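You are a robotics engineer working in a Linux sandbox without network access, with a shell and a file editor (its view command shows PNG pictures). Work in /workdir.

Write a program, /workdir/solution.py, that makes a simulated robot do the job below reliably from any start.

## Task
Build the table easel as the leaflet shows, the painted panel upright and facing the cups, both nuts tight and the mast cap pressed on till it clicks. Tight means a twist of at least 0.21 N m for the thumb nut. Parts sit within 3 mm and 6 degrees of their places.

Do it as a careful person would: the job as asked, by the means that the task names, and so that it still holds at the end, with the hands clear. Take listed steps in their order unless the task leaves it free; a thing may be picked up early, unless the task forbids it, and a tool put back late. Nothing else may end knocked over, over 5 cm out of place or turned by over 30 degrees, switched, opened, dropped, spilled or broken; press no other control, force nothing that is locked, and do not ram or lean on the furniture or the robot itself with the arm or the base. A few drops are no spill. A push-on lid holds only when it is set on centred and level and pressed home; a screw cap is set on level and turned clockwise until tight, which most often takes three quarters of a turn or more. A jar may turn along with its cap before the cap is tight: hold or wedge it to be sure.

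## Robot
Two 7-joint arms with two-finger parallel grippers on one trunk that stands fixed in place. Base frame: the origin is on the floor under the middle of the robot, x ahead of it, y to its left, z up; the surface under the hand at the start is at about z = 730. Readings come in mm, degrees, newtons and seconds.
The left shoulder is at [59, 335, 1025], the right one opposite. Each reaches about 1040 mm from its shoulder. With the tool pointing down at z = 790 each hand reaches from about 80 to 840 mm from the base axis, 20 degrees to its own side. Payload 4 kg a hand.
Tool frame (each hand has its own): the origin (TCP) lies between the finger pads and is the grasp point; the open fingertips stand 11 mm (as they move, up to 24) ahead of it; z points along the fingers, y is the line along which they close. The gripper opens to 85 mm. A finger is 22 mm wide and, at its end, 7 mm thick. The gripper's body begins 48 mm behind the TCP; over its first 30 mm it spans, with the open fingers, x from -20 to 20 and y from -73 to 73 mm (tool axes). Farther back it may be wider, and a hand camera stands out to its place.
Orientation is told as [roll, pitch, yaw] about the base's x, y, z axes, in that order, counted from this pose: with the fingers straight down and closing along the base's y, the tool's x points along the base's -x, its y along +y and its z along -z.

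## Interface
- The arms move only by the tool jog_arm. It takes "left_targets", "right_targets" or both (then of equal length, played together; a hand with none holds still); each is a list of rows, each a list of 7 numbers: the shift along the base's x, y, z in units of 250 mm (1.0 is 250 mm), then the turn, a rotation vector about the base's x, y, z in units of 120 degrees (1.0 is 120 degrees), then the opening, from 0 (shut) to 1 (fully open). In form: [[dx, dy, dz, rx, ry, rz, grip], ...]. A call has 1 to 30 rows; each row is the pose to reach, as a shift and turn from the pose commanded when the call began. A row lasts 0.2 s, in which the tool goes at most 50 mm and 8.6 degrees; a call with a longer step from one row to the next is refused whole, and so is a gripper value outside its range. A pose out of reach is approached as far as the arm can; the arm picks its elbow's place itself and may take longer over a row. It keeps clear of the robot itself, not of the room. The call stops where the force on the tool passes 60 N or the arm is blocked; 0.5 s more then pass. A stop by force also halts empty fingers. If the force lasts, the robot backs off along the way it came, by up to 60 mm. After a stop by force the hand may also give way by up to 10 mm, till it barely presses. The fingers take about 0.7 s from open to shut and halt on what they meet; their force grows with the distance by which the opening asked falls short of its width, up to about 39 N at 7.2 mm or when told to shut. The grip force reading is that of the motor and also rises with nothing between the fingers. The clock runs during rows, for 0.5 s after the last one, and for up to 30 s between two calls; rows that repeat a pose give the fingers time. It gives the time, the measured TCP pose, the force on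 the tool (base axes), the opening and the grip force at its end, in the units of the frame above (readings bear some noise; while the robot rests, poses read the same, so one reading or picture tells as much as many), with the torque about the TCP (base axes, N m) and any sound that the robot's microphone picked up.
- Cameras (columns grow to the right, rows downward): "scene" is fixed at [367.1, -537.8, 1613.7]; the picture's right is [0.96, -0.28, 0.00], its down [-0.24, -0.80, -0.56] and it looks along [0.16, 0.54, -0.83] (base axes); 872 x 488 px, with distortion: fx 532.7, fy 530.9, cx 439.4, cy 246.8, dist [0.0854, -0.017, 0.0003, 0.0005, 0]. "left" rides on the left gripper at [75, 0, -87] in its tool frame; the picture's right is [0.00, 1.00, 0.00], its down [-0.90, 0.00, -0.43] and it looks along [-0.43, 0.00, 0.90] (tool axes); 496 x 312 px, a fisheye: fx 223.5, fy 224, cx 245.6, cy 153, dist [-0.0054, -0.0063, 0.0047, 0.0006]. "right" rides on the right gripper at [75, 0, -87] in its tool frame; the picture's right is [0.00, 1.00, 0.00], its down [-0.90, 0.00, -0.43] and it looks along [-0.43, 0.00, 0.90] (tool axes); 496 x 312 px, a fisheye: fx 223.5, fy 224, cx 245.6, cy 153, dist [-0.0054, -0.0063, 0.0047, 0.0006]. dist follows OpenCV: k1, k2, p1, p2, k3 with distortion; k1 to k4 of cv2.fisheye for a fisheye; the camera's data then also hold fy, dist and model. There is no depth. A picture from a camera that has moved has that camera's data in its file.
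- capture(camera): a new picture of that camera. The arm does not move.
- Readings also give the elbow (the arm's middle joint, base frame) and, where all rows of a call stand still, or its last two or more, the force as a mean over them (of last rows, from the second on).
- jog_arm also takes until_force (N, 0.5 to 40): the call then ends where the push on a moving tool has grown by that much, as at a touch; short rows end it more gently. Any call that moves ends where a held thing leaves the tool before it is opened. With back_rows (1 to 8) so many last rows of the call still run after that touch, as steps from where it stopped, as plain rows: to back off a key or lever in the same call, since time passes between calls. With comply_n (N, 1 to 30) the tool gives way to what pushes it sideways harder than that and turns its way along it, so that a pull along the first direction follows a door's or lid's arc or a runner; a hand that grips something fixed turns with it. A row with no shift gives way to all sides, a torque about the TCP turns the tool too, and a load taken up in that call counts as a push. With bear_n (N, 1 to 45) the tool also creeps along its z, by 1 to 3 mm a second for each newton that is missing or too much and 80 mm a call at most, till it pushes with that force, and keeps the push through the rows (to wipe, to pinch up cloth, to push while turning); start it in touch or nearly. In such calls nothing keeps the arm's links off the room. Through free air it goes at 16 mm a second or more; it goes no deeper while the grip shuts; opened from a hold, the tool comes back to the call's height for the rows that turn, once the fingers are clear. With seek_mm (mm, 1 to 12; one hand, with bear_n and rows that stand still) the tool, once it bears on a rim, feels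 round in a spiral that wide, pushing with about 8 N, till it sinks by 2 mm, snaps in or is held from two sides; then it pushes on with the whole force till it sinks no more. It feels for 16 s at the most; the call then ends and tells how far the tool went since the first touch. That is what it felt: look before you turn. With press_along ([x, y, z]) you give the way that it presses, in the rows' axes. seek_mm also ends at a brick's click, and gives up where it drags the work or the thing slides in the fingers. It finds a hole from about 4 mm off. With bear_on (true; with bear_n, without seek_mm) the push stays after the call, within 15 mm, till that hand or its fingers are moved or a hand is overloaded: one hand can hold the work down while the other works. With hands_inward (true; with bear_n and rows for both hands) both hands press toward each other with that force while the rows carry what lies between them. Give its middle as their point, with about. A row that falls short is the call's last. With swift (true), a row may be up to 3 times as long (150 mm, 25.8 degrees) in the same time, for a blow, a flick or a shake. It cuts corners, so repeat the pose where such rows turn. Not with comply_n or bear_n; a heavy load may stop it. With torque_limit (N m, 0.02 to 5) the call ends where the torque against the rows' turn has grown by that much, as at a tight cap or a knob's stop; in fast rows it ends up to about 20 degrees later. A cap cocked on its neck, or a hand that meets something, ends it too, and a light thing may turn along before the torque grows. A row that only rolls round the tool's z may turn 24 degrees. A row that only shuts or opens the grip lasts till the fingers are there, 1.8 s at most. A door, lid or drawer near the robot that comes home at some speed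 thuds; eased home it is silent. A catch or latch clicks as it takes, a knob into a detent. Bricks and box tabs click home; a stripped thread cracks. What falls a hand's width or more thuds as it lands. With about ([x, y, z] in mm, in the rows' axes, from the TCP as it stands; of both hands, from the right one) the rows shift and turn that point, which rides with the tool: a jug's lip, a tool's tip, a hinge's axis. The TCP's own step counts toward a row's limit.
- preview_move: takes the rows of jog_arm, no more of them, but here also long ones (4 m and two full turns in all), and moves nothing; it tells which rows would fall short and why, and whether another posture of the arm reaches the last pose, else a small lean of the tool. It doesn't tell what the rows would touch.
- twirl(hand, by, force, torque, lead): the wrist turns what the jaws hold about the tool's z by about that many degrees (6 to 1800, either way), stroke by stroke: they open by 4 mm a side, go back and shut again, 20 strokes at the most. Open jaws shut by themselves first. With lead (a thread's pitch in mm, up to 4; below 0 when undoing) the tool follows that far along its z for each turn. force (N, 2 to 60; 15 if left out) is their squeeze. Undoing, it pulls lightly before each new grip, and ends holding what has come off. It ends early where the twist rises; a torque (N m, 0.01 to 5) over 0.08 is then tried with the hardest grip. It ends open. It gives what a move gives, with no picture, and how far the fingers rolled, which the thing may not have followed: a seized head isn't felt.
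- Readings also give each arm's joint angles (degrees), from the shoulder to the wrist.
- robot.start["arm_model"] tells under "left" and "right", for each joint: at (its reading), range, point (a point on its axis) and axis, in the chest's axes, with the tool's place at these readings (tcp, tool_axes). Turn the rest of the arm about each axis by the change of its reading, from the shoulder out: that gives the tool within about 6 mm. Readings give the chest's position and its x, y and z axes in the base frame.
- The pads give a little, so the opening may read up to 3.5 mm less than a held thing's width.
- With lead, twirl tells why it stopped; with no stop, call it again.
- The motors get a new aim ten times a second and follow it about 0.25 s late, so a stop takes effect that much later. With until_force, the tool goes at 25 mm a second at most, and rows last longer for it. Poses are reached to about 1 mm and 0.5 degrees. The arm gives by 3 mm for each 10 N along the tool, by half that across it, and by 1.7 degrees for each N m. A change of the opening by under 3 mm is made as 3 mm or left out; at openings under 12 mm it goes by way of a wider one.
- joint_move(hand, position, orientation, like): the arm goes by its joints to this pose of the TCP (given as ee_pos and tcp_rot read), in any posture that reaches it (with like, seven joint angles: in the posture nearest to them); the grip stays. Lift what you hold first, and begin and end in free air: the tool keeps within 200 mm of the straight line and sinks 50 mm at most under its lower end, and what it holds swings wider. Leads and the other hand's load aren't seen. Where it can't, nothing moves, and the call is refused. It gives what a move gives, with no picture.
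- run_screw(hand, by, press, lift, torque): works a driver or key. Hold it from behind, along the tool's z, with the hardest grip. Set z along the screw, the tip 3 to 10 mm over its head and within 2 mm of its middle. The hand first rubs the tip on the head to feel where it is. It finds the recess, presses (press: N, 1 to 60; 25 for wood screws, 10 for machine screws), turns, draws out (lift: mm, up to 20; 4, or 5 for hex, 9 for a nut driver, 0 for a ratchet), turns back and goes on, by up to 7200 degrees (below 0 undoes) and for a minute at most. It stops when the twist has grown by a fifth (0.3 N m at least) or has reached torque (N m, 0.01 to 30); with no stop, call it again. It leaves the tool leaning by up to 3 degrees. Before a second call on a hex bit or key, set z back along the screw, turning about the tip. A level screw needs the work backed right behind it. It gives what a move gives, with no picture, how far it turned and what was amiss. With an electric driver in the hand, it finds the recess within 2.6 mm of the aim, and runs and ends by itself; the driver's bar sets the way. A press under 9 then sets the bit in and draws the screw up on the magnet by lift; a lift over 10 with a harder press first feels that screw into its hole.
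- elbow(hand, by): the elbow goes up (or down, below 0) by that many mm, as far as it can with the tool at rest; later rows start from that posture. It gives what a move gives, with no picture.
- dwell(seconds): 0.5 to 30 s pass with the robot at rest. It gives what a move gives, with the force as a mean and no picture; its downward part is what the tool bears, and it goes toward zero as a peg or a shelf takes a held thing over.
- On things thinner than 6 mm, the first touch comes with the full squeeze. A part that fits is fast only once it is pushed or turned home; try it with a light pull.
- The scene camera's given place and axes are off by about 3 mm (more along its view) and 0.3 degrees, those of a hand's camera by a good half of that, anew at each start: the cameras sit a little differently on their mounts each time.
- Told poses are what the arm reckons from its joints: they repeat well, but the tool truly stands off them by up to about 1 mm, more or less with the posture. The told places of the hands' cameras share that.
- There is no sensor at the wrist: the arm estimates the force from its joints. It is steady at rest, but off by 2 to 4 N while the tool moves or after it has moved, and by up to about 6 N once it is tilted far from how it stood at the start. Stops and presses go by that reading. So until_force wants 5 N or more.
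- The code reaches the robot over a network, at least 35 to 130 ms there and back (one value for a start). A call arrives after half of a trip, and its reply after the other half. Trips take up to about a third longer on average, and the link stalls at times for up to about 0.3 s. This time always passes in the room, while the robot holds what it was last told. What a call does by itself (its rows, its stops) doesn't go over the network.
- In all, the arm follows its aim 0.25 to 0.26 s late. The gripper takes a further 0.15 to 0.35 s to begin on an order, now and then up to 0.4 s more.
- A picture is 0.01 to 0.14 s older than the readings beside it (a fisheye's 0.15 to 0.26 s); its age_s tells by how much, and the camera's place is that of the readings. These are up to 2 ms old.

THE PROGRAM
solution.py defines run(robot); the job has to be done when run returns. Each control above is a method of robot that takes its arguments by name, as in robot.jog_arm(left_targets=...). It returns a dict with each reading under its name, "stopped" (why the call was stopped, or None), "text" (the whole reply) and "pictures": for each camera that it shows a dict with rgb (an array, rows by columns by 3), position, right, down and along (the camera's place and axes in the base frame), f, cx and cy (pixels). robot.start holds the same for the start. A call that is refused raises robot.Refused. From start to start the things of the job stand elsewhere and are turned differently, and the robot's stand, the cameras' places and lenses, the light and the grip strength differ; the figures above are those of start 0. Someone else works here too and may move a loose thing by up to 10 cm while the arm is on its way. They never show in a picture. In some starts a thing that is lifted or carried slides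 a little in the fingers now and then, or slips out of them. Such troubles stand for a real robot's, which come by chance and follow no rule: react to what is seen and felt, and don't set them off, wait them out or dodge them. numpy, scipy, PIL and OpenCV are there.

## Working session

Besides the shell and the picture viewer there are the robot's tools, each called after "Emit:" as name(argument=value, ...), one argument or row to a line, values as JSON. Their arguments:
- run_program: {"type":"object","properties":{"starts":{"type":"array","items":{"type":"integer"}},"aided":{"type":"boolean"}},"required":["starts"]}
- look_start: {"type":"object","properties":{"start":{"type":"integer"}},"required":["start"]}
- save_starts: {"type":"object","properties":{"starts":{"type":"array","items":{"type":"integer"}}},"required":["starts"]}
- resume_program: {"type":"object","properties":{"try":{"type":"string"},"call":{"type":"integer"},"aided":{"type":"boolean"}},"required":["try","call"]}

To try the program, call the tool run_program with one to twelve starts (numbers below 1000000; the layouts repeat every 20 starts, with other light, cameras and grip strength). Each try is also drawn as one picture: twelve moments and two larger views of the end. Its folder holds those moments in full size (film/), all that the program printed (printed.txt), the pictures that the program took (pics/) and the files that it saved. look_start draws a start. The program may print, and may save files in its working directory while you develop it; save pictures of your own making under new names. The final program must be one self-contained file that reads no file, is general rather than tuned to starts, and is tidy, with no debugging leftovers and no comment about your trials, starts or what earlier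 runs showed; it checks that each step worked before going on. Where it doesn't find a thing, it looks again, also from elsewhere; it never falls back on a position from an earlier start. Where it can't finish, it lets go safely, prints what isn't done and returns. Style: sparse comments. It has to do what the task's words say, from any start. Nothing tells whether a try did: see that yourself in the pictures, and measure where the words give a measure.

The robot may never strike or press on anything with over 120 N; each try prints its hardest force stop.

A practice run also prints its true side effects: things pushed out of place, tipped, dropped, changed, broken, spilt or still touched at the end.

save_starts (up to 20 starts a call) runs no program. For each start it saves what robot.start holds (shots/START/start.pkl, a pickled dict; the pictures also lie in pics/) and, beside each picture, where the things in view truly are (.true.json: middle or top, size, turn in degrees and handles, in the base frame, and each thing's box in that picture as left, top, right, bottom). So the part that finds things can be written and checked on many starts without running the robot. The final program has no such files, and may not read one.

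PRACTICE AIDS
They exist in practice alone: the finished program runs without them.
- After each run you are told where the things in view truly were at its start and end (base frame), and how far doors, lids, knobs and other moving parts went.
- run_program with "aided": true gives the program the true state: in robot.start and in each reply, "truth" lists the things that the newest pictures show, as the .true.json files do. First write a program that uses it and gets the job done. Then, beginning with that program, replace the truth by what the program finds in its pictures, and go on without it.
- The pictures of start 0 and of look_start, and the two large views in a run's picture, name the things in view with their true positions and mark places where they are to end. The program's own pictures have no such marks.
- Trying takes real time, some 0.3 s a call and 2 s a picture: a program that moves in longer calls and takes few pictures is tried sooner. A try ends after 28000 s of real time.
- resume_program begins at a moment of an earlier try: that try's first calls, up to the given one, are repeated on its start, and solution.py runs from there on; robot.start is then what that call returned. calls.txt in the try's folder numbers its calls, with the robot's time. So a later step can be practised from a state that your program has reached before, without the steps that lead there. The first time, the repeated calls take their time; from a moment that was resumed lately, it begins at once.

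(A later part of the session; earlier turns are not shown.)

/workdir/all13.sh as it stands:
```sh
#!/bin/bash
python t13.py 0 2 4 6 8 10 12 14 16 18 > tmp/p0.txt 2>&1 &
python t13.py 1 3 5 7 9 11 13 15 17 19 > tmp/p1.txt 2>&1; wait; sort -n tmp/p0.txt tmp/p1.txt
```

```bash
cd /workdir && cat src/g_plan.py; cat devrun.py; cat t40.py
```

```text
# ---------------------------------------------------------------- grips and plans

# For each kind: the closing axes with the widths across them, the spots to grip, and how far the tips go past a spot.
HOLDS = {
    'upright': ([(Y, 20), (X, 20)], [(0, 0, 80), (0, 0, 105), (0, 0, 128)], (0, 4, 8)),
    'mast': ([(Y, 22), (X, 14)], [(0, 0, 32), (0, 0, 42)], (-3, -1, 2, 5)),
    'peg': ([(X, 15.2)], [(0, 0, -9), (0, 0, -12)], (2.5, 4, 6)),
    'ledge': ([(X, 50)], [(-7, y, 10) for y in (0, -11, 11, -23, 23)], (-2, 1, 7)),
    'rail': ([(X, 26), (Z, 22)], [(0, y, 11) for y in (0, -25, 25, -45, 45)], (2, 8)),
    'washer': ([(X, 22)], [(0, 0, 2)], (1.5, 3.5, 5)),
    'nut': ([(X, 26.7)], [(0, 0, 8.5), (0, 0, 11)], (1, 3, 6)),
    'cap': ([(X, 21)], [(0, 0, 7), (0, 0, 10)], (1, 3, 5)),
    'cup': ([(X, 38)], [(0, 0, 18), (0, 0, 25)], (4, 8)),
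    'panel': ([(X, 4)], [(0, y, z) for y in (-46, -36, 36, 46) for z in (138, 120)], (8,)),
    'clamp': ([(Y, 40), (X, 52)], [(-12, 0, 6), (-18, 0, 6)], (-1, 2, 5)),
}
PAD = grid((-9.5, 10), (-36, -1), 1.5, 0.).reshape(-1, 3)[:, [0, 2, 1]]


class Grip:
    def __init__(self, shape, width, spot, depth, R, inside):
        self.width, self.spot = width, np.array(spot, float)
        self.T = pose(self.spot + R[:, 2] * (depth - tip(width)), R)
        pads = [place(self.T, PAD + Z * tip(width) + Y * s * (width / 2 - .15)) for s in SIDES]
        contact, balls = pads[0][inside(pads[0]) & inside(pads[1])], hand_balls(width + 3)
        self.cost = np.inf
        if len(contact) >= 5 and (shape.bulk.distance(place(self.T, balls[:, :3])) > balls[:, 3:]).all():
            firm = norm(contact - contact.mean(0)).mean()
            self.cost = 40 / firm + norm(cross(contact.mean(0) - shape.middle, R[:, 1])) / 8


def approaches(kind, axis, step):
    """The tool's axes all around a closing axis."""
    return [rot(axis * a) @ swing(Y, axis) @ rot(Z * flip) for flip in (180, 0)[kind in ROUND:] for a in np.arange(0, 360, step)]


@functools.lru_cache(None)
def grips(kind):
    shape, step = SHAPES[kind], {'rail': 15, 'clamp': 15, 'panel': 15, 'ledge': 3.75}.get(kind, 7.5)
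    found = [Grip(shape, width, spot, depth, R, shape.holds)
             for (axis, width), spot, depth in itertools.product(*HOLDS[kind]) for R in approaches(kind, axis, step)]
    return [grip for grip in found if grip.cost < 40]


def pinches(thing):
    """Poorer grips across a part or any block of it, also off the pads' middle, as low as the ground or a step in it allows."""
    shape, up, found = thing.shape, thing.T[2, :3], []
    blocks = np.r_[np.stack([shape.solids.T[:, :3, 3], shape.solids.half], 1), [[shape.middle, np.ptp(shape.hull, axis=0) / 2]]]
    axes = (unit(cross(up + X * 1e-4, Z)), Z) if thing.kind in ROUND else (X, Y, Z)
    for (centre, half), axis in itertools.product(blocks[np.unique(blocks.round(), True, axis=0)[1]], axes):
        along, width, slope = np.eye(3)[np.argmax(half * (axis < .99))], 2 * norm(half * axis), abs(axis @ up)
        spots = centre + np.outer(ticks(half @ along, 30), along) if width < 70 and slope < .6 else []
        for spot, aside, R in itertools.product(spots, (-8, -4, 0, 4, 8), approaches(thing.kind, axis, 7.5 if thing.kind in ROUND else 15)):
            spot, sink = spot + R[:, 0] * aside, -R[:, 2] @ up
            height = spot @ up - (shape.hull @ up).min() - 10.5 * abs(R[:, 0] @ up) - (width / 2 + 7) * slope - .3
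            for depth in {min((height - step) / sink, 6) for step in (0, 4, 8, 12, 26)} if sink > .2 else ():
                if depth > -12:
                    found.append(Grip(shape, width, spot, depth, R, lambda p: shape.bulk.distance(p).min(1) < .8))
                    found[-1].cost += abs(aside) / 2
    return [grip for grip in found if grip.cost < 40]


def twins(kind):
    """The turns that leave a part as it was."""
    if kind in ROUND:
        turns = [rot(Z * a) for a in range(0, 360, 15)]
    else:
        turns = [rot(Z * a) for a in ((0, 180) if kind in ('upright', 'mast', 'rail') else (0,))]
    return np.array([pose(R=R) for R in turns])


def strain(arm, tools):
    """How ill the tool poses suit the arm."""
    lean = np.degrees(np.arccos(np.clip(-tools[..., 2, 2], -1, 1)))
    stretch, outward = arm.stretch(tools), unit((tools[..., :3, 3] - arm.shoulder) * [1, 1, 0])
    cost = (lean / 22) ** 2 + 14 * ramp(stretch, 650, REACH) ** 3 + 1.5 * np.sum(tools[..., :3, 0] * outward, -1)
    cost += 8 * ramp(-np.sum(tools[..., :3, 2] * outward, -1), .4, .9) + 3 * ramp(-tools[..., 1, 3] * arm.side, -100, 250)
    return np.where((stretch < REACH) & (stretch > 270) & (lean < 100) & (tools[..., 1, 3] * arm.side > -260), cost, np.inf)


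def gape(room, grip, tool, extras=(14, 9)):
    """An opening with which the empty hand can come to this pose or leave it, or None."""
    if room.admits(hand_balls(grip.width), [tool], .6):
        for extra in extras:
            width = min(85, max(grip.width + extra, 12))
            if room.admits(hand_balls(width), [backed(tool, d) for d in (0, 7, 15, 25, 40, STANDOFF)], [.6, 1, 1.5, 2, 3, 4]):
                return width


class Plan:
    """Which hand takes a thing how, and how it turns it on the way. Poses are the part's unless they are named tool."""

    def __init__(self, arm, grip, taken, given, gapes):
        self.arm, self.grip, self.taken, self.given, self.gapes = arm, grip, taken, given, gapes


def righted(T, share=1.):
    """A leaning panel's pose, turned toward the upright in its slot."""
    return turned(T, rotvec(swing(T[:3, 2], Z)) * share, place(T, Z * 10))


def freed(thing, tool):
    """Where the hand starts to lift a thing. A leaning panel would jam in its feet."""
    return righted(thing.T) @ inv(thing.T) @ tool if thing.kind == 'panel' else tool


def lifted(arm, thing, tool):
    return arm.within_reach(shifted(freed(thing, tool), Z * (45 if thing.kind == 'panel' else 30)), REACH)


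def withdrawn(arm, tool):
    return arm.within_reach(backed(tool), REACH, 262)


def plan(arms, room, thing, track, tries=40, options=None):
    """A way to take a thing and to bring it along a track of poses, or None."""
    options, same = options or grips(thing.kind) + (pinches(thing) if thing.kind == 'washer' else []), twins(thing.kind)
    tools = same[None] @ np.array([g.T for g in options])[:, None]
    takes, gives, track = thing.T @ tools, track[-1] @ tools, np.array(track)
    start = track[0] @ tools
    ranked = []
    for n, arm in enumerate(arms):
        take = strain(arm, takes) + np.array([g.cost for g in options])[:, None]
        give = np.mean([strain(arm, T @ tools) for T in track], 0) + taste(thing.kind, gives, tools)
        for k in np.flatnonzero(np.isfinite(take.min(1) + give.min(1))):
            cost = take[k][:, None] + give[k] - 1.2 * np.einsum('ia,ja->ij', takes[k, :, :3, 0], gives[k, :, :3, 0])
            i, j = np.nonzero(np.isfinite(cost))
            ranked.append(np.column_stack([cost[i, j], np.full((len(i), 2), (n, k)), i, j]))
    ranked = np.vstack([np.zeros((0, 5))] + ranked)
    whole = Room([thing], room.groups)
    own = Room([thing])

    @functools.lru_cache(None)
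    def can_take(k, i):
        width = gape(room, options[k], takes[k, i])
        if width and own.admits(hand_balls(width), [backed(takes[k, i], d) for d in (10, 25, STANDOFF)]):
            rising = [shifted(freed(thing, takes[k, i]), Z * d) for d in (8, 18, 30)]
            if room.admits(hand_balls(options[k].width), rising, 6 if thing.kind == 'panel' else 1):
                return width

    @functools.lru_cache(None)
    def can_give(k, j):
        width = gape(room, options[k], gives[k, j])
        way = chain(track, 12)
        if width and room.admits(hand_balls(options[k].width), np.array([track[0]] + way) @ tools[k, j], 1):
            return width

    @functools.lru_cache(None)
    def reached(n, k, i):
        arm, tool = arms[n], takes[k, i]
        return arm.route(arm.q, arm.aim, backed(tool), hand_balls(can_take(k, i)), whole, [tool, lifted(arm, thing, tool)])[1]

    failures = {}
    for n, k, i, j in ranked[np.argsort(ranked[:, 0]), 1:].astype(int).tolist():
        if not (can_take(k, i) and can_give(k, j)):
            continue
        ends = [(n, end, *np.round(T[:3, [0, 2]] * 2).ravel()) for end, T in enumerate((takes[k, i], gives[k, j]))]
        if max(failures.get(end, 0) for end in ends) > 2:
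            continue
        arm, grip, q = arms[n], options[k], reached(n, k, i)
        if q is not None:
            balls = np.vstack([hand_balls(grip.width), load_balls(thing, inv(tools[k, i]))])
            then = [*track[1:] @ tools[k, j], withdrawn(arm, gives[k, j])]
            if arm.route(q, lifted(arm, thing, takes[k, i]), start[k, j], balls, room, then)[0]:
                return Plan(arm, grip, tools[k, i], tools[k, j], (can_take(k, i), can_give(k, j)))
        end = ends[reached(n, k, i) is not None]
        failures[end] = failures.get(end, 0) + 1
        tries -= 1
        if not tries:
            break


def plan_slide(arms, room, thing, slides, options, tries=40):
    """A way to pinch a thing and the tool's poses along one of the slides, or None."""
    same, whole = twins(thing.kind), Room([thing], room.groups)
    tools = same[None] @ np.array([g.T for g in options])[:, None]
    costs = np.array([strain(arm, thing.T @ tools) for arm in arms]) + np.array([g.cost for g in options])[:, None]
    for n, k, i in np.argwhere(costs < np.inf)[np.argsort(costs[costs < np.inf])]:
        arm, grip, tool = arms[n], options[k], thing.T @ tools[k, i]
        width = gape(room, grip, tool, (9, 6))
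        if width and whole.admits(hand_balls(width), [backed(tool, d) for d in (10, 25, STANDOFF)]):
            for path in ([shifted(tool, shift) for shift in slide] for slide in slides):
                if room.admits(hand_balls(grip.width), chain(path, 10)) and gape(room, grip, path[-1], (9,)):
                    if arm.route(arm.q, arm.aim, backed(tool), hand_balls(width), whole, [tool, *path])[0]:
                        return Plan(arm, grip, tools[k, i], tools[k, i], (width, max(grip.width + 9, 12))), path
                    tries -= 1
                    break
        if not tries:
            break


def taste(kind, gives, tools):
    """What speaks against a way of holding a part while it goes in, apart from the arm's strain."""
    cost = np.zeros(tools.shape[:2])
    if kind in ('upright', 'mast'):
        cost += 10 * ramp(tools[..., 2, 0], -.2, .2)
    if kind in ('nut', 'cap'):
        cost += 25 * (1 + tools[..., 2, 2])
    return cost
# exec'd at the beginning of run() in dev builds: state dumps, tracebacks
import pickle as _pk, traceback as _tb, time as _tm, resource as _rs
_START={485.8:0,510.0:1,478.2:2,537.3:3,444.1:4,489.9:5,482.6:6,493.1:7,509.9:8,453.8:9,454.6:10,449.4:11,433.2:12,487.6:13,523.0:14,486.1:15,501.3:16,517.5:18,483.2:19}
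def _dump(b,tag):
    st=dict(t=b.reply['t'],things=[(t.kind,t.T,t.checked,t.fallen) for t in b.things],fitted={k:b.things.index(t) for k,t in b.fitted.items() if t in b.things},
        arms=[(a.aim,a.grip,a.mount.error,a.mount.grey,a.mount.patch) for a in b.arms],shots=getattr(b,'shots',-1))
    with open('states.pkl','ab') as f: _pk.dump((tag,st),f)
def _load(b,path,tag):
    with open(path,'rb') as f:
        while True:
            k,st=_pk.load(f)
            if k==tag: break
    b.things=[]
    for kind,T,c,fa in st['things']:
        t=Thing(kind,T); t.checked,t.fallen=c,fa; b.things.append(t)
    b.fitted={k:b.things[i] for k,i in st['fitted'].items()}; b.mat,b.base=b.things[:2]
    for a,(aim,g,e,grey,patch) in zip(b.arms,st['arms']): a.aim,a.grip,a.mount.error,a.mount.grey,a.mount.patch=aim,g,e,grey,patch
    b.shots=st['shots']
_fit0=Builder.fit
def _fit(s,step):
    _dump(s,step); log('== %s t=%.1f cpu=%.0f mem=%d'%(step,s.reply['t'],_tm.process_time(),_rs.getrusage(0).ru_maxrss/1024)); return _fit0(s,step)
Builder.fit=_fit
_build0=Builder.build
def _build(s):
    try: return _build0(s)
    except Failed: raise
    except Exception: log(_tb.format_exc()); raise Failed('crash')
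Builder.build=_build
# Monte Carlo: a part is moved or dropped somewhere; can the program still fit it?  t40.py RUN N seed [kinds]
import dev
from dev import *
src=open('t13.py').read(); exec(src[src.index('VERB='):src.index('for n in map(int')].replace("VERB=len(sys.argv)<3","VERB=os.environ.get('V')").replace("elif s.startswith('restage')","elif s.startswith('budge'): out.append('B'+s.split()[1][0])\n    elif s.startswith('restage')"))
s2=open('devrun.py').read(); import pickle as _pk; exec(s2[s2.index('def _load'):s2.index('_fit0=')])
run,N,seed=sys.argv[1],int(sys.argv[2]),int(sys.argv[3]); kinds=sys.argv[4:]
def flatten(s,t):
    f=levelled(t,s.things,True)
    if f: t.T=f.T
    elif t.kind!='washer': t.T=shifted(t.T,Z*(MAT-place(t.T,t.shape.hull)[:,2].min()))
Sim.recover=flatten
Sim.seize=lambda s,thing,way:(setattr(s,'width',way.grip.width),setattr(s,'target',thing),setattr(s,'spun',0),Builder.seize(s,thing,way))
class Done(Exception): pass
def ins(s,arm,step): raise Done
Sim.insert=ins
def scatter(b,t,rng,step):
    others=[o for o in b.things if o is not t]; solids=Solids.join(o.shape.bulk.moved(o.T) for o in others if o.kind not in('mat',))
    mode=rng.choice(['moved','source','transit'])
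    for _ in range(3000):
        if mode=='moved':
            R=t.T[:3,:3]; a=rng.uniform(0,6.28); p=t.middle+rng.uniform(30,100)*np.array([np.cos(a),np.sin(a),0])
            if abs(R[2]).max()<.995: R=usual_rest(t.kind)
        else:
            if t.kind=='clamp': rests=[usual_rest('clamp'),rot(X*180),rot(X*90),rot(X*-90),rot(Y*-90),rot(Y*90)]
            elif t.kind in ROUND: rests={'peg':[rot(Y*98)]*4+[LEVEL],'washer':[LEVEL],'nut':[LEVEL,rot(Y*180),LYING],'cap':[LEVEL,LYING,LYING],'cup':[LEVEL,LYING,rot(Y*180)]}[t.kind]
            elif t.kind in('upright','mast'): rests=[LYING,rot(X*90)@LYING]
            else: rests=[rot(Y*a) for a in ((0,0,90,180,270) if t.kind=='rail' else (0,0,0,-90,90))]
            R=rot(Z*rng.uniform(0,360))@rests[rng.integers(len(rests))]
            goal=b.site(*step).final[:3,3]; k=rng.uniform(0,1) if mode=='transit' else 0
            p=t.middle*(1-k)+goal*k+rng.normal(0,30 if mode=='transit' else 45,3)
        T=pose((p-R@t.shape.middle)*[1,1,0],R); hull=place(T,t.shape.hull); g=ground(hull,others,.1); gm=ground(place(T,t.shape.middle)[None],others,.1)[0]
        if g.max()>gm+1: continue
        if mode=='moved' and gm>MAT+5: continue
        if place(inv(b.mat.T),hull)[:,0].min()<-190: continue
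        T=shifted(T,Z*(gm-hull[:,2].min())); pts=place(T,np.vstack([t.shape.hull,t.shape.faces[:,0]]))
        use=[o for o in others if o.kind!='mat' and not(o.kind=='base' and gm>MAT+5)]
        d=Solids.join(o.shape.bulk.moved(o.T) for o in use).distance(pts).min()
        if Solids.join(o.shape.bulk.moved(o.T) for o in use).distance(place(T,t.shape.middle)+np.outer(np.arange(10,250,5),Z)).min()<0: continue
        if d>(8 if mode=='moved' else 0): t.T=T; t.fallen=mode!='moved'; return mode,d
    return None,0
n=int(run.split('start')[1]); res={}
for i in range(N):
    if os.environ.get('I') and i!=int(os.environ['I']): continue
    rng=np.random.default_rng(seed*1000+i)
    steps=[s for s in STEPS if s[0]!='panel' and (not kinds or s[0] in kinds)]; step=steps[rng.integers(len(steps))]
    r=Robot(); r.start=pickle.load(open('shots/%d/start.pkl'%n,'rb')); b=r.b=Sim(r); _load(b,'runs/%s/states.pkl'%run,step); b.pics=0; b.target=b.mat; b.width=0; out.clear()
    for a in b.arms: a.q,a.aim,a.at=a.home,a.rest,a.rest
    fin=b.site(*step).final; t=min(b.loose(step[0]),key=lambda t:norm(t.middle-fin[:3,3]))
    for o in b.loose(step[0]):
        if o is not t: o.kind='x'+o.kind
    mode,d=scatter(b,t,rng,step); t0=time.time(); where='%s d%.0f at %s z%s'%(mode,d,place(inv(b.base.T),t.middle).round(),t.T[:3,2].round(1))
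    if not mode: continue
    try: b.fit(step)
    except Done: k='ok'
    except Failed as e: k='FAIL '+str(e)[:26]
    o=[x for x in out if x!='SHORT']; res.setdefault(k[:4]+('B' if any(x[0]=='B' for x in o) else ''),[]).append(step[0])
    if k!='ok' or any(x[0]=='B' for x in o) or any('HIT' in x for x in o): print(run[4:],i,step,where,o,k,'%.0fs'%(time.time()-t0),flush=True)
print(run,{k:len(v) for k,v in res.items()})
```

```bash
cd /workdir && cat t13.py && cat dev.py | head -40 && time ./all13.sh
```

```text
# offline test of the whole motion logic with perfect knowledge: t13.py layouts (one = verbose)
import dev
from dev import *
VERB=len(sys.argv)<3
out=[]; PRESS=os.environ.get('PRESS')
def say(*a):
    s=' '.join(map(str,a))
    if VERB:
        if not s.startswith(('   try','   grip','   turn','   landed','   home','   drawn','   back','   p')): print(s)
    elif s.startswith('   no reseat'): out.append('NORESEAT')
    elif s.startswith('   reseat'): out.append('S'+s.split()[1][0]+s[s.index('['):s.index(']')+1].replace(' ',''))
    elif s.startswith('restage'): out.append('R:'+s.split()[1])
    elif s.startswith('   wrench') and ' 0 300' not in s: out.append('w%s/%s'%tuple(s.split()[2:4]))
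dev.log=say
class Robot:
    class Refused(Exception): pass
    def preview_move(s,**k): return {'text':''}
    def joint_move(s,hand,position,orientation,like):
        a=[a for a in s.b.arms if a.name==hand][0]; s.b.reply['t']+=np.degrees(np.abs(a.q-a.home).max())/20+1; a.q=a.home; a.at=a.rest; s.b.resets+=1
class Sim(Builder):
    resets=0; spun=0
    def read(s,r): pass
    def jog(s,paths,touching=False,**o):
        for a,p in paths.items():
            Q=a.follow(a.q,p); s.reply['t']+=.2*len(p)+.8
            if 'torque_limit' in o:
                s.spun+=len(p)*gap(a.aim,p[0])[1]
            if len(Q)<len(p): say('SHORT',len(Q),len(p),np.degrees(a.q).round(),p[-1][:3,3],a.stretch(p[-1])); out.append('SHORT'); return 'out of reach'
            if o.get("until_force")==5: pass
            elif a.thing or not touching:
                room=Room([t for t in s.things if t is not a.thing and t is not s.target])
                if not room.admits(hand_balls(round(a.opening if a.thing else a.grip)),p,-1): say('HIT',p[-1][:3,3],a.name,[(t.kind,t.middle,a.aim[:3,3],len(p)) for t in s.things if t is not a.thing and t is not s.target and not Room([t]).admits(hand_balls(round(a.opening if a.thing else a.grip)),p,-1)]); out.append('HIT:%s'%s.target.kind)
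            a.q,a.aim,a.at=Q[-1],p[-1],p[-1]
            if a.thing: a.thing.T=a.at@a.hold
            if 'torque_limit' in o and s.spun>2100: return 'torque'
        return ''
    def jaws(s,a,w): a.grip=w; a.opening=max(w,s.width); s.reply['t']+=1.3
    def look(s,a): s.pics+=1
    def note(s,*a): pass
    def follow_load(s,*a): pass
    def follow_easel(s,*a): return True
    def inspect(s,t,n):
        for _ in range(n): s.vantage(t.middle,130+t.shape.radius)
    def confirm(s,thing,view): pass
    def take(s,thing,way): s.width=way.grip.width; s.target=thing; s.spun=0; Builder.take(s,thing,way)
    def yielded(s,*a): return 0.
    def recover(s,t): raise Failed('astray')
    def shown(s,*a): return True
    def present(s,*a): return True
    def snug(s,*a): return True
    def review(s): return [None]
    def watch(s,arm):
        s.seen=None; s.face(arm.thing); s.park(s.other(arm))
    def look(s,a): s.pics+=1; s.eye=place(a.at,EYE); return None
    def face(s,p):
        n=s.pics; Builder.face(s,p); out.append('F%.2f'%(unit(s.eye-p.middle)@-p.T[:3,0]) if s.pics>n else 'NOFACE')
    def peck(s,arm,site,tilted): s.move(arm,tilted(5.4,site.aside)); return site.aside
    def finish(s,arm,step):
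        s.heard='' if PRESS else 'snap'; Builder.finish(s,arm,step)
for n in map(int,sys.argv[1:]):
    V,T,O=world(n); r=Robot(); r.start=pickle.load(open('shots/%d/start.pkl'%n,'rb')); b=r.b=Sim(r); b.things=T; b.mat=T[0]; b.base=T[1]; b.pics=0; b.target=T[0]; out.clear(); t0=time.time()
    for t in truths(V,'cup'):
        if sum(q.kind=='cup' for q in T)<2 and all(norm(q.middle-t['centre'])>15 for q in T): T.append(at('cup',t['centre']))
    for t in list(T): T+=fixtures(t,b.mat)
    if hasattr(b,'prepare'): b.prepare(); b.width=0; b.target=b.base; b.draw_near(); out.append('x%.0f'%b.base.T[0,3])
    for step in STEPS:
        try: b.fit(step)
        except Failed as e:
            say('FAIL',step,e); out.append('FAIL:%s%d(%s)'%(*step,str(e)[:24]))
            th=next((a.thing for a in b.arms if a.thing),None) or b.fitted.get(step) or b.loose(step[0])[0]; th.T=b.site(*step).final; b.fitted[step]=th
            for a in b.arms: a.thing=None; a.q,a.aim,a.at=a.home,a.rest,a.rest
        if step[0]=='cap':
            for sd in SIDES: b.width=0; b.target=b.fitted['peg',sd]; b.spare(b.reseat,sd)
    p=b.fitted['panel',0]; b.target=p; b.width=4; b.face(p); out.append('N%d'%b.nudge(p,2.))
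    print(n,O[:2],'t%d p%d u%d cpu%d'%(b.reply['t'],b.pics,b.resets,time.time()-t0),*out,flush=True)
import glob,pickle,sys,time,os
os.environ.setdefault('OPENBLAS_NUM_THREADS','1')
exec(''.join(open(f).read() for f in sorted(glob.glob('/workdir/src/*.py'))))
np.set_printoptions(precision=2,suppress=True,linewidth=190)
CAM=pose(EYE,np.array([[0,1,0],[-.9037,0,-.4281],[-.4281,0,.9037]]).T)
def views_of(path):
    P=pickle.load(open(path,'rb')); M={'left':Mount(),'right':Mount()}; out=[]; fs={}
    names=sorted(glob.glob(os.path.dirname(path)+'/pics/*.png'))[-len(P):]
    for c,name in zip(P,names+[None]*99):
        if c['model']!='fisheye': out.append(None); continue
        if 'hands' in c: h=c['cam']; p,R,w=c['hands'][h]; tool=pose(p,R)
        else:
            h='left' if 'left' in name else 'right'; w=85
            tool=pose(c['position'],np.array([c[k] for k in ('right','down','along')]).T)@inv(CAM)
        v=View(c,tool,w,M[h]); v.truth=c.get('truth'); v.hand=h; v.hands=c.get('hands'); out.append(v)
    return out
def survey(n): return views_of(glob.glob(f'/workdir/runs/01[23]_start{n}/pics.pkl')[0])
def draw(view,things,s=4,crop=None,others=None,pad=15,size=None):
    uv=np.concatenate([view.project(place(t.T,t.shape.hull)) for t in (crop or things)])
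    x0,y0=np.maximum(uv.min(0)-pad,0).astype(int); x1,y1=np.minimum(uv.max(0)+pad,[496,312]).astype(int)
    if x1<=x0+3 or y1<=y0+3: return np.zeros((8,8,3),np.uint8)
    if size: s=size/max(x1-x0,y1-y0)
    im=cv2.resize(view.rgb[y0:y1,x0:x1],None,fx=s,fy=s,interpolation=cv2.INTER_CUBIC)
    for t in things:
        p,a,r,_=t.outline(view,things if others is None else others)
        for q,k in zip(view.project(place(t.T,p)),r):
            u,v=((q-[x0,y0]+.5)*s-.5).round().astype(int); im[max(v,0):max(v+2,0),max(u,0):max(u+2,0)]=(0,0,255) if k else (0,160,0)
    return im
def sheet(ims,out='tmp/a.png',width=1700):
    rows=[[]]
    for i in ims:
        if sum(j.shape[1]+4 for j in rows[-1])+i.shape[1]>width and rows[-1]: rows.append([])
        rows[-1].append(i)
    rs=[]
    for r in rows:
        h=max(i.shape[0] for i in r); rs.append(np.hstack([np.pad(i,((0,h-i.shape[0]),(0,4),(0,0))) for i in r]))
    w=max(r.shape[1] for r in rs)
    cv2.imwrite('/workdir/'+out,np.vstack([np.pad(r,((0,4),(0,w-r.shape[1]),(0,0))) for r in rs])[...,::-1])
def at(kind,c,R=np.eye(3)): return Thing(kind,pose(np.array(c,float)-R@SHAPES[kind].middle,R))
def kit(O):
         ~~~~~^^^^^^
         ~~~~~^^^^^^
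    try: b.fit(step)
    try: b.fit(step)
  File "/workdir/t13.py", line 67, in <module>
  File "/workdir/t13.py", line 67, in <module>
  File "<string>", line 2049, in sight
  File "<string>", line 2049, in sight
  File "<string>", line 2067, in approach
  File "<string>", line 2067, in approach
  File "<string>", line 2081, in insert
  File "<string>", line 2081, in insert
  File "<string>", line 2232, in persist
  File "<string>", line 2232, in persist
  File "<string>", line 2281, in attempt
  File "<string>", line 2281, in attempt
  File "<string>", line 2292, in fit
  File "<string>", line 2292, in fit
Traceback (most recent call last):
Traceback (most recent call last):
TypeError: Sim.follow_load() got an unexpected keyword argument 'jolted'
TypeError: Sim.follow_load() got an unexpected keyword argument 'jolted'
real	0m2.461s
user	0m4.374s
sys	0m0.203s
```

```bash
cd /workdir && cat src/h_rig.py
```

```text
# ---------------------------------------------------------------- moving and looking

# The table stands in a corner: the arms keep within this distance to the left of the mat's middle.
WALL = 662.


class Astray(Exception):
    """A thing is not where it was believed to be."""


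class Lost(Failed):
    """A thing is nowhere to be seen."""


class Blocked(Failed):
    """An arm was held up on its way."""


class Rig:
    """The robot and what it knows of the table."""

    def __init__(self, robot):
        self.robot = robot
        self.arms = [Arm(robot.start, name) for name in ('left', 'right')]
        self.things, self.fitted, self.views, self.faults = [], {}, [], []
        self.mat = self.base = None
        self.heard, self.redone = '', set()
        self.reply = robot.start  # dev

    def read(self, reply):
        for arm in self.arms:
            arm.read(reply)
            if arm.thing:
                arm.thing.T = arm.at @ arm.hold
        self.heard += str(reply.get('heard') or '')
        self.reply = reply  # dev
        if reply.get('heard'): log('   heard', reply['heard'])  # dev

    def jog(self, paths, touching=False, **options):
        """Plays each arm's poses. Returns why the robot stopped, if it did."""
        count = max(map(len, paths.values())) + 1
        paths = {arm: list(path) + [path[-1]] * (count - len(path)) for arm, path in paths.items()}
        size = 20 if any(gap(arm.aim, T)[1] > 80 for arm, path in paths.items() for T in path) else 30
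        for first in range(0, count, size):
            pieces = {arm: path[first:first + size] for arm, path in paths.items()}
            targets = {f'{arm.name}_targets': rows_for(arm, piece) for arm, piece in pieces.items()}
            reply = self.robot.jog_arm(**targets, **options)
            self.read(reply)
            stopped = reply['stopped'] or ('out of reach' if 'out of reach' in reply['text'] else '')
            if stopped and 'as was asked' not in stopped: log('   STOP', stopped[:150], [l for l in reply['text'].split('\n') if 'reach' in l])  # dev
            for arm, piece in pieces.items():
                if not stopped:
                    arm.aim = piece[-1]
                elif "row's line" in stopped:
                    line = chain([arm.aim, *piece], .2, 1.)
                    arm.aim = min(line, key=lambda T: np.hypot(*gap(T, arm.at)))
                else:
                    arm.aim = arm.at
            if 'left the tool' in stopped:
                if any(arm.thing for arm in paths):
                    raise Astray
                # Shut fingers that come away from a touch are taken to have lost something.
                here = min(range(first, count)[:size], key=lambda i: sum(np.hypot(*gap(path[i], arm.at)) for arm, path in paths.items()))
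                return self.jog({arm: chain([arm.aim, *path[here:]]) for arm, path in paths.items()}, touching, **options)
            if stopped:
                return stopped
        if not touching:
            for arm in paths:
                # The joints stick a little, so the commanded pose is learnt from many readings.
                miss = offset(arm.at, arm.aim, np.zeros(3))
                if norm(miss[:3]) > 1.2 or norm(miss[3:]) > .6: log('   miss', miss)  # dev
                arm.aim = nudged(arm.aim, miss * (.2 if norm(miss[:3]) < 1.5 and norm(miss[3:]) < .8 else 1), arm.aim[:3, 3])
        return ''

    def move(self, arm, *goals, touching=False):
        if self.jog({arm: chain([arm.aim, *goals])}, touching):
            raise Blocked(f'the {arm.name} arm was held up')

    def feel(self, arm, goal, force=7., step=4.):
        """A straight move that ends at a touch. Tells whether it met something."""
        return bool(self.jog({arm: between(arm.aim, goal, step)}, True, until_force=force))

    def push(self, arm, goal, force=7., step=4.):
        """The same, but the force reading is unsteady, so a stop counts only if it comes again at the same place."""
        stopped = self.feel(arm, goal, force, step)
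        for _ in range(3):
            if stopped and gap(arm.at, goal)[0] > .8:
                before, stopped = arm.at, self.feel(arm, goal, force + 1, min(step, 2))
                if gap(arm.at, before)[0] < 1.5:
                    break
        return stopped

    def jaws(self, arm, width):
        arm.grip = width
        self.jog({arm: [arm.aim]}, True)

    def room(self, arm, *without):
        """What an arm has to keep clear of. For no arm in particular, the other one does not count."""
        things = [t for t in self.things if t not in without and not (arm and t is arm.thing)]
        wall = Solids.of([box(1500, (WALL, WALL + 500), (0, 1500), pose(self.mat.middle))])
        return Room(things, [wall] + [a.bulk() for a in self.arms if arm and a is not arm])

    def balls(self, arm):
        if arm.thing:
            return np.vstack([hand_balls(round(arm.opening)), load_balls(arm.thing, arm.hold)])
        return hand_balls(round(max(arm.opening, arm.grip)))

    def travel(self, arm, goal, then=()):
        """Takes the hand to a pose, around what is in the way, if it can go on from there. Tells whether it went."""
        room, balls = self.room(arm), self.balls(arm)
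        path, q = arm.route(arm.q, arm.aim, goal, balls, room, then)
        for y, yaw in itertools.product((200, 420), (60, 200)):
            if path is None:
                middle = pose([460, y * arm.side, 1100], rot(Z * yaw * arm.side) @ DOWN)
                first, q = arm.route(arm.q, arm.aim, middle, balls, room)
                more, q = arm.route(q, middle, goal, balls, room, then) if first else (None, None)
                path = more and first + more
        if path is None:
            return False
        q = arm.follow(arm.q, path)[-1]  # dev
        said = self.robot.preview_move(**{f'{arm.name}_targets': rows_for(arm, spread(np.array(path), 30))})['text']  # dev
        began = self.reply['t']  # dev
        stopped = self.jog({arm: path})
        if stopped or np.abs(q - arm.q).max() > .2 or 'row' in said or self.reply['t'] - began > .3 * len(path) + 2: log('   travel', arm.name, len(path), '%.1fs' % (self.reply['t'] - began), np.degrees(q).round(), np.degrees(arm.q).round(), said[:200])  # dev
        if stopped and stopped != 'out of reach':
            raise Blocked(f'the {arm.name} arm was held up')
        return not stopped

    def park(self, arm, afresh=False):
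        if gap(arm.aim, arm.rest)[0] > 20 and not self.travel(arm, arm.rest):
            high = np.r_[arm.aim[:2, 3], max(arm.aim[2, 3], arm.rest[2, 3])]
            if not any(self.travel(arm, arm.within_reach(pose(high, R @ arm.aim[:3, :3]))) for R in (swing(arm.aim[:3, 2], -Z), LEVEL)):
                self.jog({arm: between(arm.aim, arm.within_reach(pose(high, arm.aim[:3, :3])))})
        if afresh or gap(arm.aim, arm.rest)[0] > 20 or not arm.at_ease(arm.q):
            began, q = self.reply['t'], arm.q  # dev
            angles = Rotation.from_matrix(arm.rest[:3, :3] @ DOWN).as_euler('xyz', degrees=True)
            for _ in range(3):
                with contextlib.suppress(self.robot.Refused):
                    self.read(self.robot.joint_move(hand=arm.name, position=arm.rest[:3, 3].tolist(), orientation=angles.tolist(),
                                                    like=np.degrees(arm.home).tolist()))
                    arm.aim = arm.rest if gap(arm.at, arm.rest)[0] < 3 else arm.at
                    break
            if gap(arm.aim, arm.rest)[0] > 20:
                raise Blocked(f'the {arm.name} arm could not be taken aside')
            log('   unwound', arm.name, np.degrees(q).round(), np.degrees(arm.q).round(), '%.1fs' % (self.reply['t'] - began), gap(arm.at, arm.aim))  # dev

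    def reach(self, arm, goal, then=()):
        if not self.travel(arm, goal, then):
            self.park(arm, True)
            self.jaws(arm, arm.grip)
            if not self.travel(arm, goal, then) and not self.travel(arm, goal):
                raise Blocked(f'the {arm.name} arm found no way')

    def unwind(self):
        """Rests an arm whose elbow or wrist has drifted into an awkward posture."""
        for arm in self.arms:
            if not arm.at_ease(arm.route(arm.q, arm.aim, arm.rest, self.balls(arm), self.room(arm))[1]):
                self.park(arm)

    def other(self, arm):
        return self.arms[arm is self.arms[0]]

    def use(self, arm):
        if not self.other(arm).thing:
            self.park(self.other(arm))

    def look(self, arm):
        reply = self.robot.capture(camera=arm.name)
        picture = reply['pictures'][arm.name]
        # The hand's pose and the camera's are two noisy readings of the same thing.
        arm.lenses.append(inv(arm.at) @ camera_pose(picture))
        lens = squared(np.mean(arm.lenses, 0))
        arm.at = squared((arm.at + camera_pose(picture) @ inv(lens)) / 2)
        if arm.thing:
            arm.thing.T = arm.at @ arm.hold
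        view = View(picture, arm.at, arm.opening, arm.mount)
        view.told = arm.at @ lens
        view.number = self.shots = getattr(self, 'shots', -1) + 1  # dev
        view.truth = reply.get('truth')  # dev
        view.before = dict(things=[(t.kind, t.T) for t in self.things], fitted={k: self.things.index(t) for k, t in self.fitted.items() if t in self.things}, hand=arm.name, held=arm.thing and self.things.index(arm.thing), seat=arm.seat, width=arm.plan and arm.plan.grip.width)  # dev
        self.views.append(view)
        return view

    def vantage(self, target, distance, unlike=(), side=np.zeros(3)):
        """Takes a picture of a point from a clear spot toward a side, unlike the given views. None if there is no such spot."""
        leans = [np.zeros(3)] + [n * a for a in (20, 40, 55) for n in circle(10)]
        turns = [rot(lean) @ rot(Z * yaw) @ DOWN for lean in leans for yaw in range(0, 360, 30)]
        sight = rot(Y * -12) @ Z
        tools = np.array([pose(target - R @ (EYE + sight * distance), R) for R in turns])
        eyes = target - tools[:, :3, :3] @ sight * distance
        alike = sum(20 * ramp(unit(eyes - target) @ unit(v.T[:3, 3] - target), .75, .97) for v in unlike)
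        alike -= 60 * unit(eyes - target) @ side
        others = [t for t in self.things if not t.shape.solids.distance(place(inv(t.T), [target])).min() < 8]
        spots = []
        for arm in (a for a in self.arms if not a.thing):
            away = np.array([np.dot(gap(arm.aim, T), (.01, .04)) for T in tools])
            spots += [(cost, arm, T, eye) for cost, T, eye in zip(strain(arm, tools) + away + alike, tools, eyes) if cost < np.inf]
        tries, rooms = 12, {arm: self.room(arm if self.other(arm).thing else None) for arm in self.arms}
        for _, arm, tool, eye in sorted(spots, key=lambda s: s[0]):
            points = target + np.vstack([circle(6) * 15, Z * 5])
            if not any(t.shape.hides(place(inv(t.T), eye), place(inv(t.T), points)).sum() > 1 for t in others if t.kind != 'mat'):
                if rooms[arm].admits(self.balls(arm), [tool], 25):
                    self.use(arm)
                    if self.travel(arm, tool):
                        return self.look(arm)
                    tries -= 1
                    if not tries:
                        break

    # ------------------------------------------------------------ taking stock

    def find_mat(self):
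        self.views = [View(self.robot.start['pictures'][a.name], a.at, a.opening, a.mount) for a in self.arms]
        for x in (400, 500, None):
            self.mat = landmark(Chart(self.views, (150, 950), (-650, 750), [], 5.), 'mat', [], np.arange(-8, 9, 2.))
            if self.mat:
                self.things.append(self.mat)
                return
            if x:
                self.jog({a: between(a.aim, pose([x, 230 * a.side, 1120], DOWN)) for a in self.arms})
                for arm in self.arms:
                    self.look(arm)
        raise Failed('the mat was not found')

    def chart(self, views, cell=3., back=330, others=None):
        x, y = self.mat.middle[:2]
        return Chart(views, (x - 270, x + back), (y - 550, y + 570), others or self.things, cell)

    def tune(self):
        calibrate(self.things, self.views, [FLAT if t.kind in LANDMARKS else doubt(3., .5) for t in self.things], (5, 3, 2, 1.5))

    def survey(self):
        self.find_mat()
        for arm in self.arms:
            arm.mount.patch = place(self.mat.T, grid((-160, 160), (-425, 425), 14, 0.).reshape(-1, 3))
        for x, height, pitch, y in [(-100, 255, 15, y) for y in (0, 160, 320)] + [(0, 270, -5, y) for y in (320, 160, 0)]:
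            R = rot(Y * pitch) @ DOWN
            tools = [pose(place(self.mat.T, [x, y + first, height]) - R @ EYE, R) for first in (75, -405)]
            self.jog({arm: between(arm.aim, arm.within_reach(T)) for arm, T in zip(self.arms, tools)})
            for arm in self.arms:
                self.look(arm)
        self.tune()
        self.base = landmark(self.chart(self.views, 5.), 'base', self.things, np.arange(-45, 46, 3.))
        if not self.base:
            raise Failed('the base was not found')
        self.things.append(self.base)
        chart = self.chart(self.views, 4., 450)
        self.things += filter(None, [landmark(chart, 'leaflet', self.things, np.arange(-40, 41, 2.))])
        self.things += search(chart, 'panel', 1, self.things)
        self.tune()
        self.take_stock(self.views)
        self.things += search(self.chart(self.views), 'block', 1, self.things)
        self.tune()
        for fallen in (False, True):
            for spots in ([(200, -300), (200, 0), (200, 300)], [(-80, -460), (-200, 0), (-80, 480)]):
                if self.missing():
                    for x, y in spots:
                        self.vantage(place(self.mat.T, [x, y, 0]), 250, self.views[-6:] if fallen else ())
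                    self.take_stock(self.views, fallen)
        for thing in list(self.things):
            self.things += fixtures(thing, self.mat)

    def missing(self):
        counts = {kind: n - sum(t.kind == kind for t in self.things) for kind, n in KIT.items()}
        return {kind: n for kind, n in counts.items() if n > 0}

    def take_stock(self, views, fallen=False):
        chart = self.chart(views)
        for kind, count in self.missing().items():
            self.things += search(chart, kind, count, self.things, fallen)

    def inspect(self, thing, count):
        """Fits a thing's pose to new close pictures from several sides, and to one more if it fits them poorly."""
        views, earlier, others = [], best_views(thing, thing.views, self.things, 2), [t for t in self.things if t is not thing]
        for more in (count, 1):
            for view in filter(None, (self.vantage(thing.middle, 130 + thing.shape.radius, views) for _ in range(more))):
                views.append(view)
                seen = Thing(thing.kind, thing.T)
                refine(seen, [view], others, (6, 4, 3, 2), doubt(3., 3.))
                if merit(seen, [view], others) < .2:
                    self.note('gone', [view], [thing])  # dev
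                    raise Astray
            thing.views = views + earlier
            polish(thing, thing.views, self.things, thing.fallen)
            self.note('inspect', views, [thing])  # dev
            if not views or merit(thing, views, others) > .55:
                break

    def recover(self, thing):
        """Finds a thing again that has been moved or has fallen."""
        others = [t for t in self.things if t is not thing]
        # One that has not fallen may still stand about where it stood.
        self.things = others + [Thing(thing.kind, thing.T)] * bool(not thing.fallen or thing.kind == 'panel' and thing.T[2, 3] < MAT + 50)
        last = thing.middle * [1, 1, 0] + Z * MAT if thing.fallen else thing.middle
        everywhere = [place(self.mat.T, [x, y, 0]) for x, y in ((-120, 300), (150, 350), (150, 0), (150, -350), (-120, -300), (-150, 0))]
        views = []
        try:
            for spots in ([last, last], [last], sorted(everywhere, key=lambda p: norm(p - last))[:3], everywhere):
                for spot in spots:
                    views += filter(None, [self.vantage(spot, 260, views[-2:])])
                if not views:
                    continue
                xs, ys = last[:2, None] + [-220, 220]
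                chart = Chart(views, xs, ys, others) if len(spots) < 3 else self.chart(views, others=others)
                for found in search(chart, thing.kind, 1, others, thing.fallen):
                    thing.T, thing.views, thing.checked = found.T, views, False
                    self.note('recover', views, [thing])  # dev
                    return
        finally:
            self.things = others + [thing]
        raise Lost(f'the {thing.kind} was lost')

    def note(self, tag, views, things, *more):  # dev
        import pickle  # dev
        said = []  # dev
        for t in things:  # dev
            truth = [q for v in views for q in (getattr(v, 'truth', None) or []) if t.kind in q['name'] and not (t.kind in ('mast', 'panel') and q['name'].endswith(('cap', 'clamp')))]  # dev
            near = min(truth, key=lambda q: norm(t.middle - q['centre'])) if truth else None  # dev
            said.append('%s m%.2f' % (t.kind, merit(t, views[-1:], self.things)) + (' e%s t%d/%d' % ((t.middle - near['centre']).round(1), round(angle(t.T[:3, 2], Z)), near['tilt']) if near else ''))  # dev
        log('%.0f' % self.reply['t'], tag, '#%s' % [getattr(v, 'number', -1) for v in views], *said, *more)  # dev
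        with open('notes.pkl', 'ab') as f:  # dev
            for v in views: pickle.dump(dict(tag=tag, n=getattr(v, 'number', -1), png=cv2.imencode('.png', v.rgb)[1], cam=(v.focal, v.centre, v.bend, v.told, v.mount.error, v.grey), tool=v.tool, width=v.width, truth=getattr(v, 'truth', None), before=getattr(v, 'before', None), things=[(t.kind, t.T, t in things) for t in self.things]), f)  # dev


def rows_for(arm, poses):
    rows, last = [], np.zeros(3)
    for T in poses:
        turn = rotvec(T[:3, :3] @ arm.aim[:3, :3].T)
        last = min(turn, turn - 360 * unit(turn), key=lambda r: norm(r - last))
        rows.append(np.r_[(T[:3, 3] - arm.aim[:3, 3]) / 250, last / 120, arm.grip / 85].tolist())
    return rows


def fixtures(thing, mat):
    """The holders in which the kit's small parts and the panel come."""
    floor = thing.T[:3, 3] * [1, 1, 0] + Z * MAT
    if thing.kind == 'washer' and thing.T[2, 3] > MAT + 4:
        return [Thing('bar', pose(floor, mat.T[:3, :3]))]
    if thing.kind == 'peg':
        along = unit(thing.T[:3, 2] * [1, 1, 0])
        return [Thing('cradle', pose(floor + along * 18, swing(X, along)))]
    if thing.kind == 'panel':
        return [Thing('feet', pose(floor, swing(Y, thing.T[:3, 1] * [1, 1, 0])))]
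    return []
```

```bash
cd /workdir && sed -i 's/def follow_load(s,\*a): pass/def follow_load(s,*a,**k): pass/' t13.py && cat ed.py && cat t46.py && time ./all13.sh
```

```text
def P(f): return '/workdir/src/'+[n for n in __import__('os').listdir('/workdir/src') if n.startswith(f)][0]
def sub(f,a,b,n=1):
    f=P(f); s=open(f).read(); assert s.count(a)>=1,(f,a); open(f,'w').write(s.replace(a,b) if n==0 else s.replace(a,b,n))
def cut(f,a,b,new):
    f=P(f); s=open(f).read(); i=s.index(a); j=s.index(b,i+1); open(f,'w').write(s[:i]+new+s[j:])
# why does the plan fail?  t46.py RUN kind side
import dev
from dev import *
src=open('t13.py').read(); exec(src[src.index('VERB='):src.index('for n in map(int')].replace("VERB=len(sys.argv)<3","VERB=1"))
s2=open('devrun.py').read(); import pickle as _pk; exec(s2[s2.index('def _load'):s2.index('_fit0=')])
run=sys.argv[1]; step=(sys.argv[2],int(sys.argv[3])); n=int(run.split('start')[1])%20
r=Robot(); r.start=pickle.load(open('shots/%d/start.pkl'%n,'rb')); b=r.b=Sim(r); _load(b,'runs/%s/states.pkl'%run,step); b.pics=0; b.target=b.mat; b.width=0
for a in b.arms: a.q,a.aim,a.at=a.home,a.rest,a.rest
t=b.loose(step[0])[0]; track=b.site(*step).track; room=b.room(None,t)
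print(t.middle,t.T[:3,:3].round(2),[(o.kind,o.middle.round()) for o in b.things if norm(o.middle-t.middle)<200 or o.kind=='leaflet'])
print('plan',plan(b.arms,room,t,track))
for g in grips(t.kind):
    for arm in b.arms:
        T=t.T@g.T; s=[strain(arm,T)]+[strain(arm,P@g.T) for P in track]
        if np.isfinite(s).all(): print(arm.name,g.spot,T[:3,2].round(1),T[:3,0].round(1),'%.0f'%arm.stretch(T),gape(room,g,T),room.admits(hand_balls(4),[shifted(freed(t,T),Z*d) for d in (8,18,30)],6),gape(room,g,track[-1]@g.T),room.admits(hand_balls(4),np.array(chain(track,12))@g.T,1))
0 [50.  0.] t839 p110 u5 cpu17 x661 F0.84 HIT:clamp Sr[0.8-0.21-0.56] Sl[0.80.22-0.56] F0.95 N1
1 [0. 0.] t811 p112 u3 cpu29 x611 F0.47 Sr[0.8-0.21-0.56] Sl[0.80.21-0.56] F0.95 N1
2 [  0. 100.] t872 p124 u7 cpu58 R:cup x612 R:upright R:rail F0.83 HIT:clamp Sl[0.80.21-0.56] Sl[0.63-0.63-0.45] F0.94 N1
3 [-50. 100.] t829 p116 u4 cpu41 x561 R:upright F0.84 HIT:clamp Sl[0.80.21-0.56] Sl[0.63-0.63-0.45] F0.84 N1
4 [-100. -100.] t846 p114 u5 cpu24 x511 R:peg F0.47 Sl[0.8-0.21-0.56] Sl[0.80.22-0.56] F0.95 N1
5 [-50.   0.] t832 p116 u6 cpu56 x560 R:upright F0.47 Sr[0.8-0.21-0.56] Sr[0.80.22-0.56] F0.95 N1
6 [-50.   0.] t834 p115 u6 cpu54 x561 R:upright F0.47 HIT:clamp Sr[0.8-0.21-0.56] Sr[0.80.21-0.56] F0.95 N1
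7 [50. 50.] t837 p113 u2 cpu17 x661 w0/200 F0.83 HIT:clamp Sl[0.80.21-0.56] Sl[0.80.21-0.56] F0.95 N1
8 [-50. -50.] t827 p116 u6 cpu16 R:cup x561 F0.47 Sr[0.8-0.21-0.56] Sl[0.80.22-0.56] F0.95 N1
9 [ 50. 100.] t840 p117 u2 cpu23 R:cup x661 SHORT F0.83 HIT:clamp Sl[0.80.21-0.56] Sl[0.77-0.45-0.45] F0.95 N1
10 [-100.  100.] t844 p118 u4 cpu55 x511 R:upright F0.81 Sl[0.80.22-0.56] Sl[0.770.45-0.45] F0.94 N1
11 [-50. -50.] t822 p115 u6 cpu15 R:cup x561 F0.47 HIT:clamp Sr[0.8-0.21-0.56] Sl[0.80.21-0.56] F0.95 N1
12 [-50.   0.] t837 p114 u4 cpu60 x561 R:upright F0.47 HIT:clamp Sr[0.8-0.21-0.56] Sr[0.80.22-0.56] F0.95 N1
13 [50. 50.] t860 p112 u3 cpu17 x661 w0/200 SHORT F0.83 Sl[0.80.21-0.56] Sl[0.80.21-0.56] F0.95 N1
14 [100. -50.] t814 p115 u4 cpu17 x671 F0.83 HIT:clamp Sr[0.8-0.21-0.56] Sl[0.80.21-0.56] F0.95 N1
15 [0. 0.] t826 p112 u5 cpu9 x611 F0.47 Sr[0.8-0.21-0.56] Sl[0.80.22-0.56] F0.95 N1
16 [100.  50.] t1008 p114 u2 cpu14 R:cup x686 w14/120 F0.83 Sl[0.80.21-0.56] Sl[0.80.21-0.56] F0.95 N1
17 [50. 50.] t883 p110 u3 cpu19 x661 w0/200 F0.83 HIT:clamp Sl[0.80.21-0.56] Sl[0.80.21-0.56] F0.95 N1
18 [ 0. 50.] t872 p115 u4 cpu54 x611 R:upright SHORT F0.47 Sl[0.80.21-0.56] Sl[0.66-0.66-0.34] F0.95 N1
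19 [-50. 100.] t894 p119 u7 cpu42 R:cup x561 R:upright F0.84 HIT:clamp Sl[0.80.22-0.56] Sl[0.63-0.63-0.45] F0.94 N1
real	6m16.441s
user	10m41.594s
sys	0m0.642s
```

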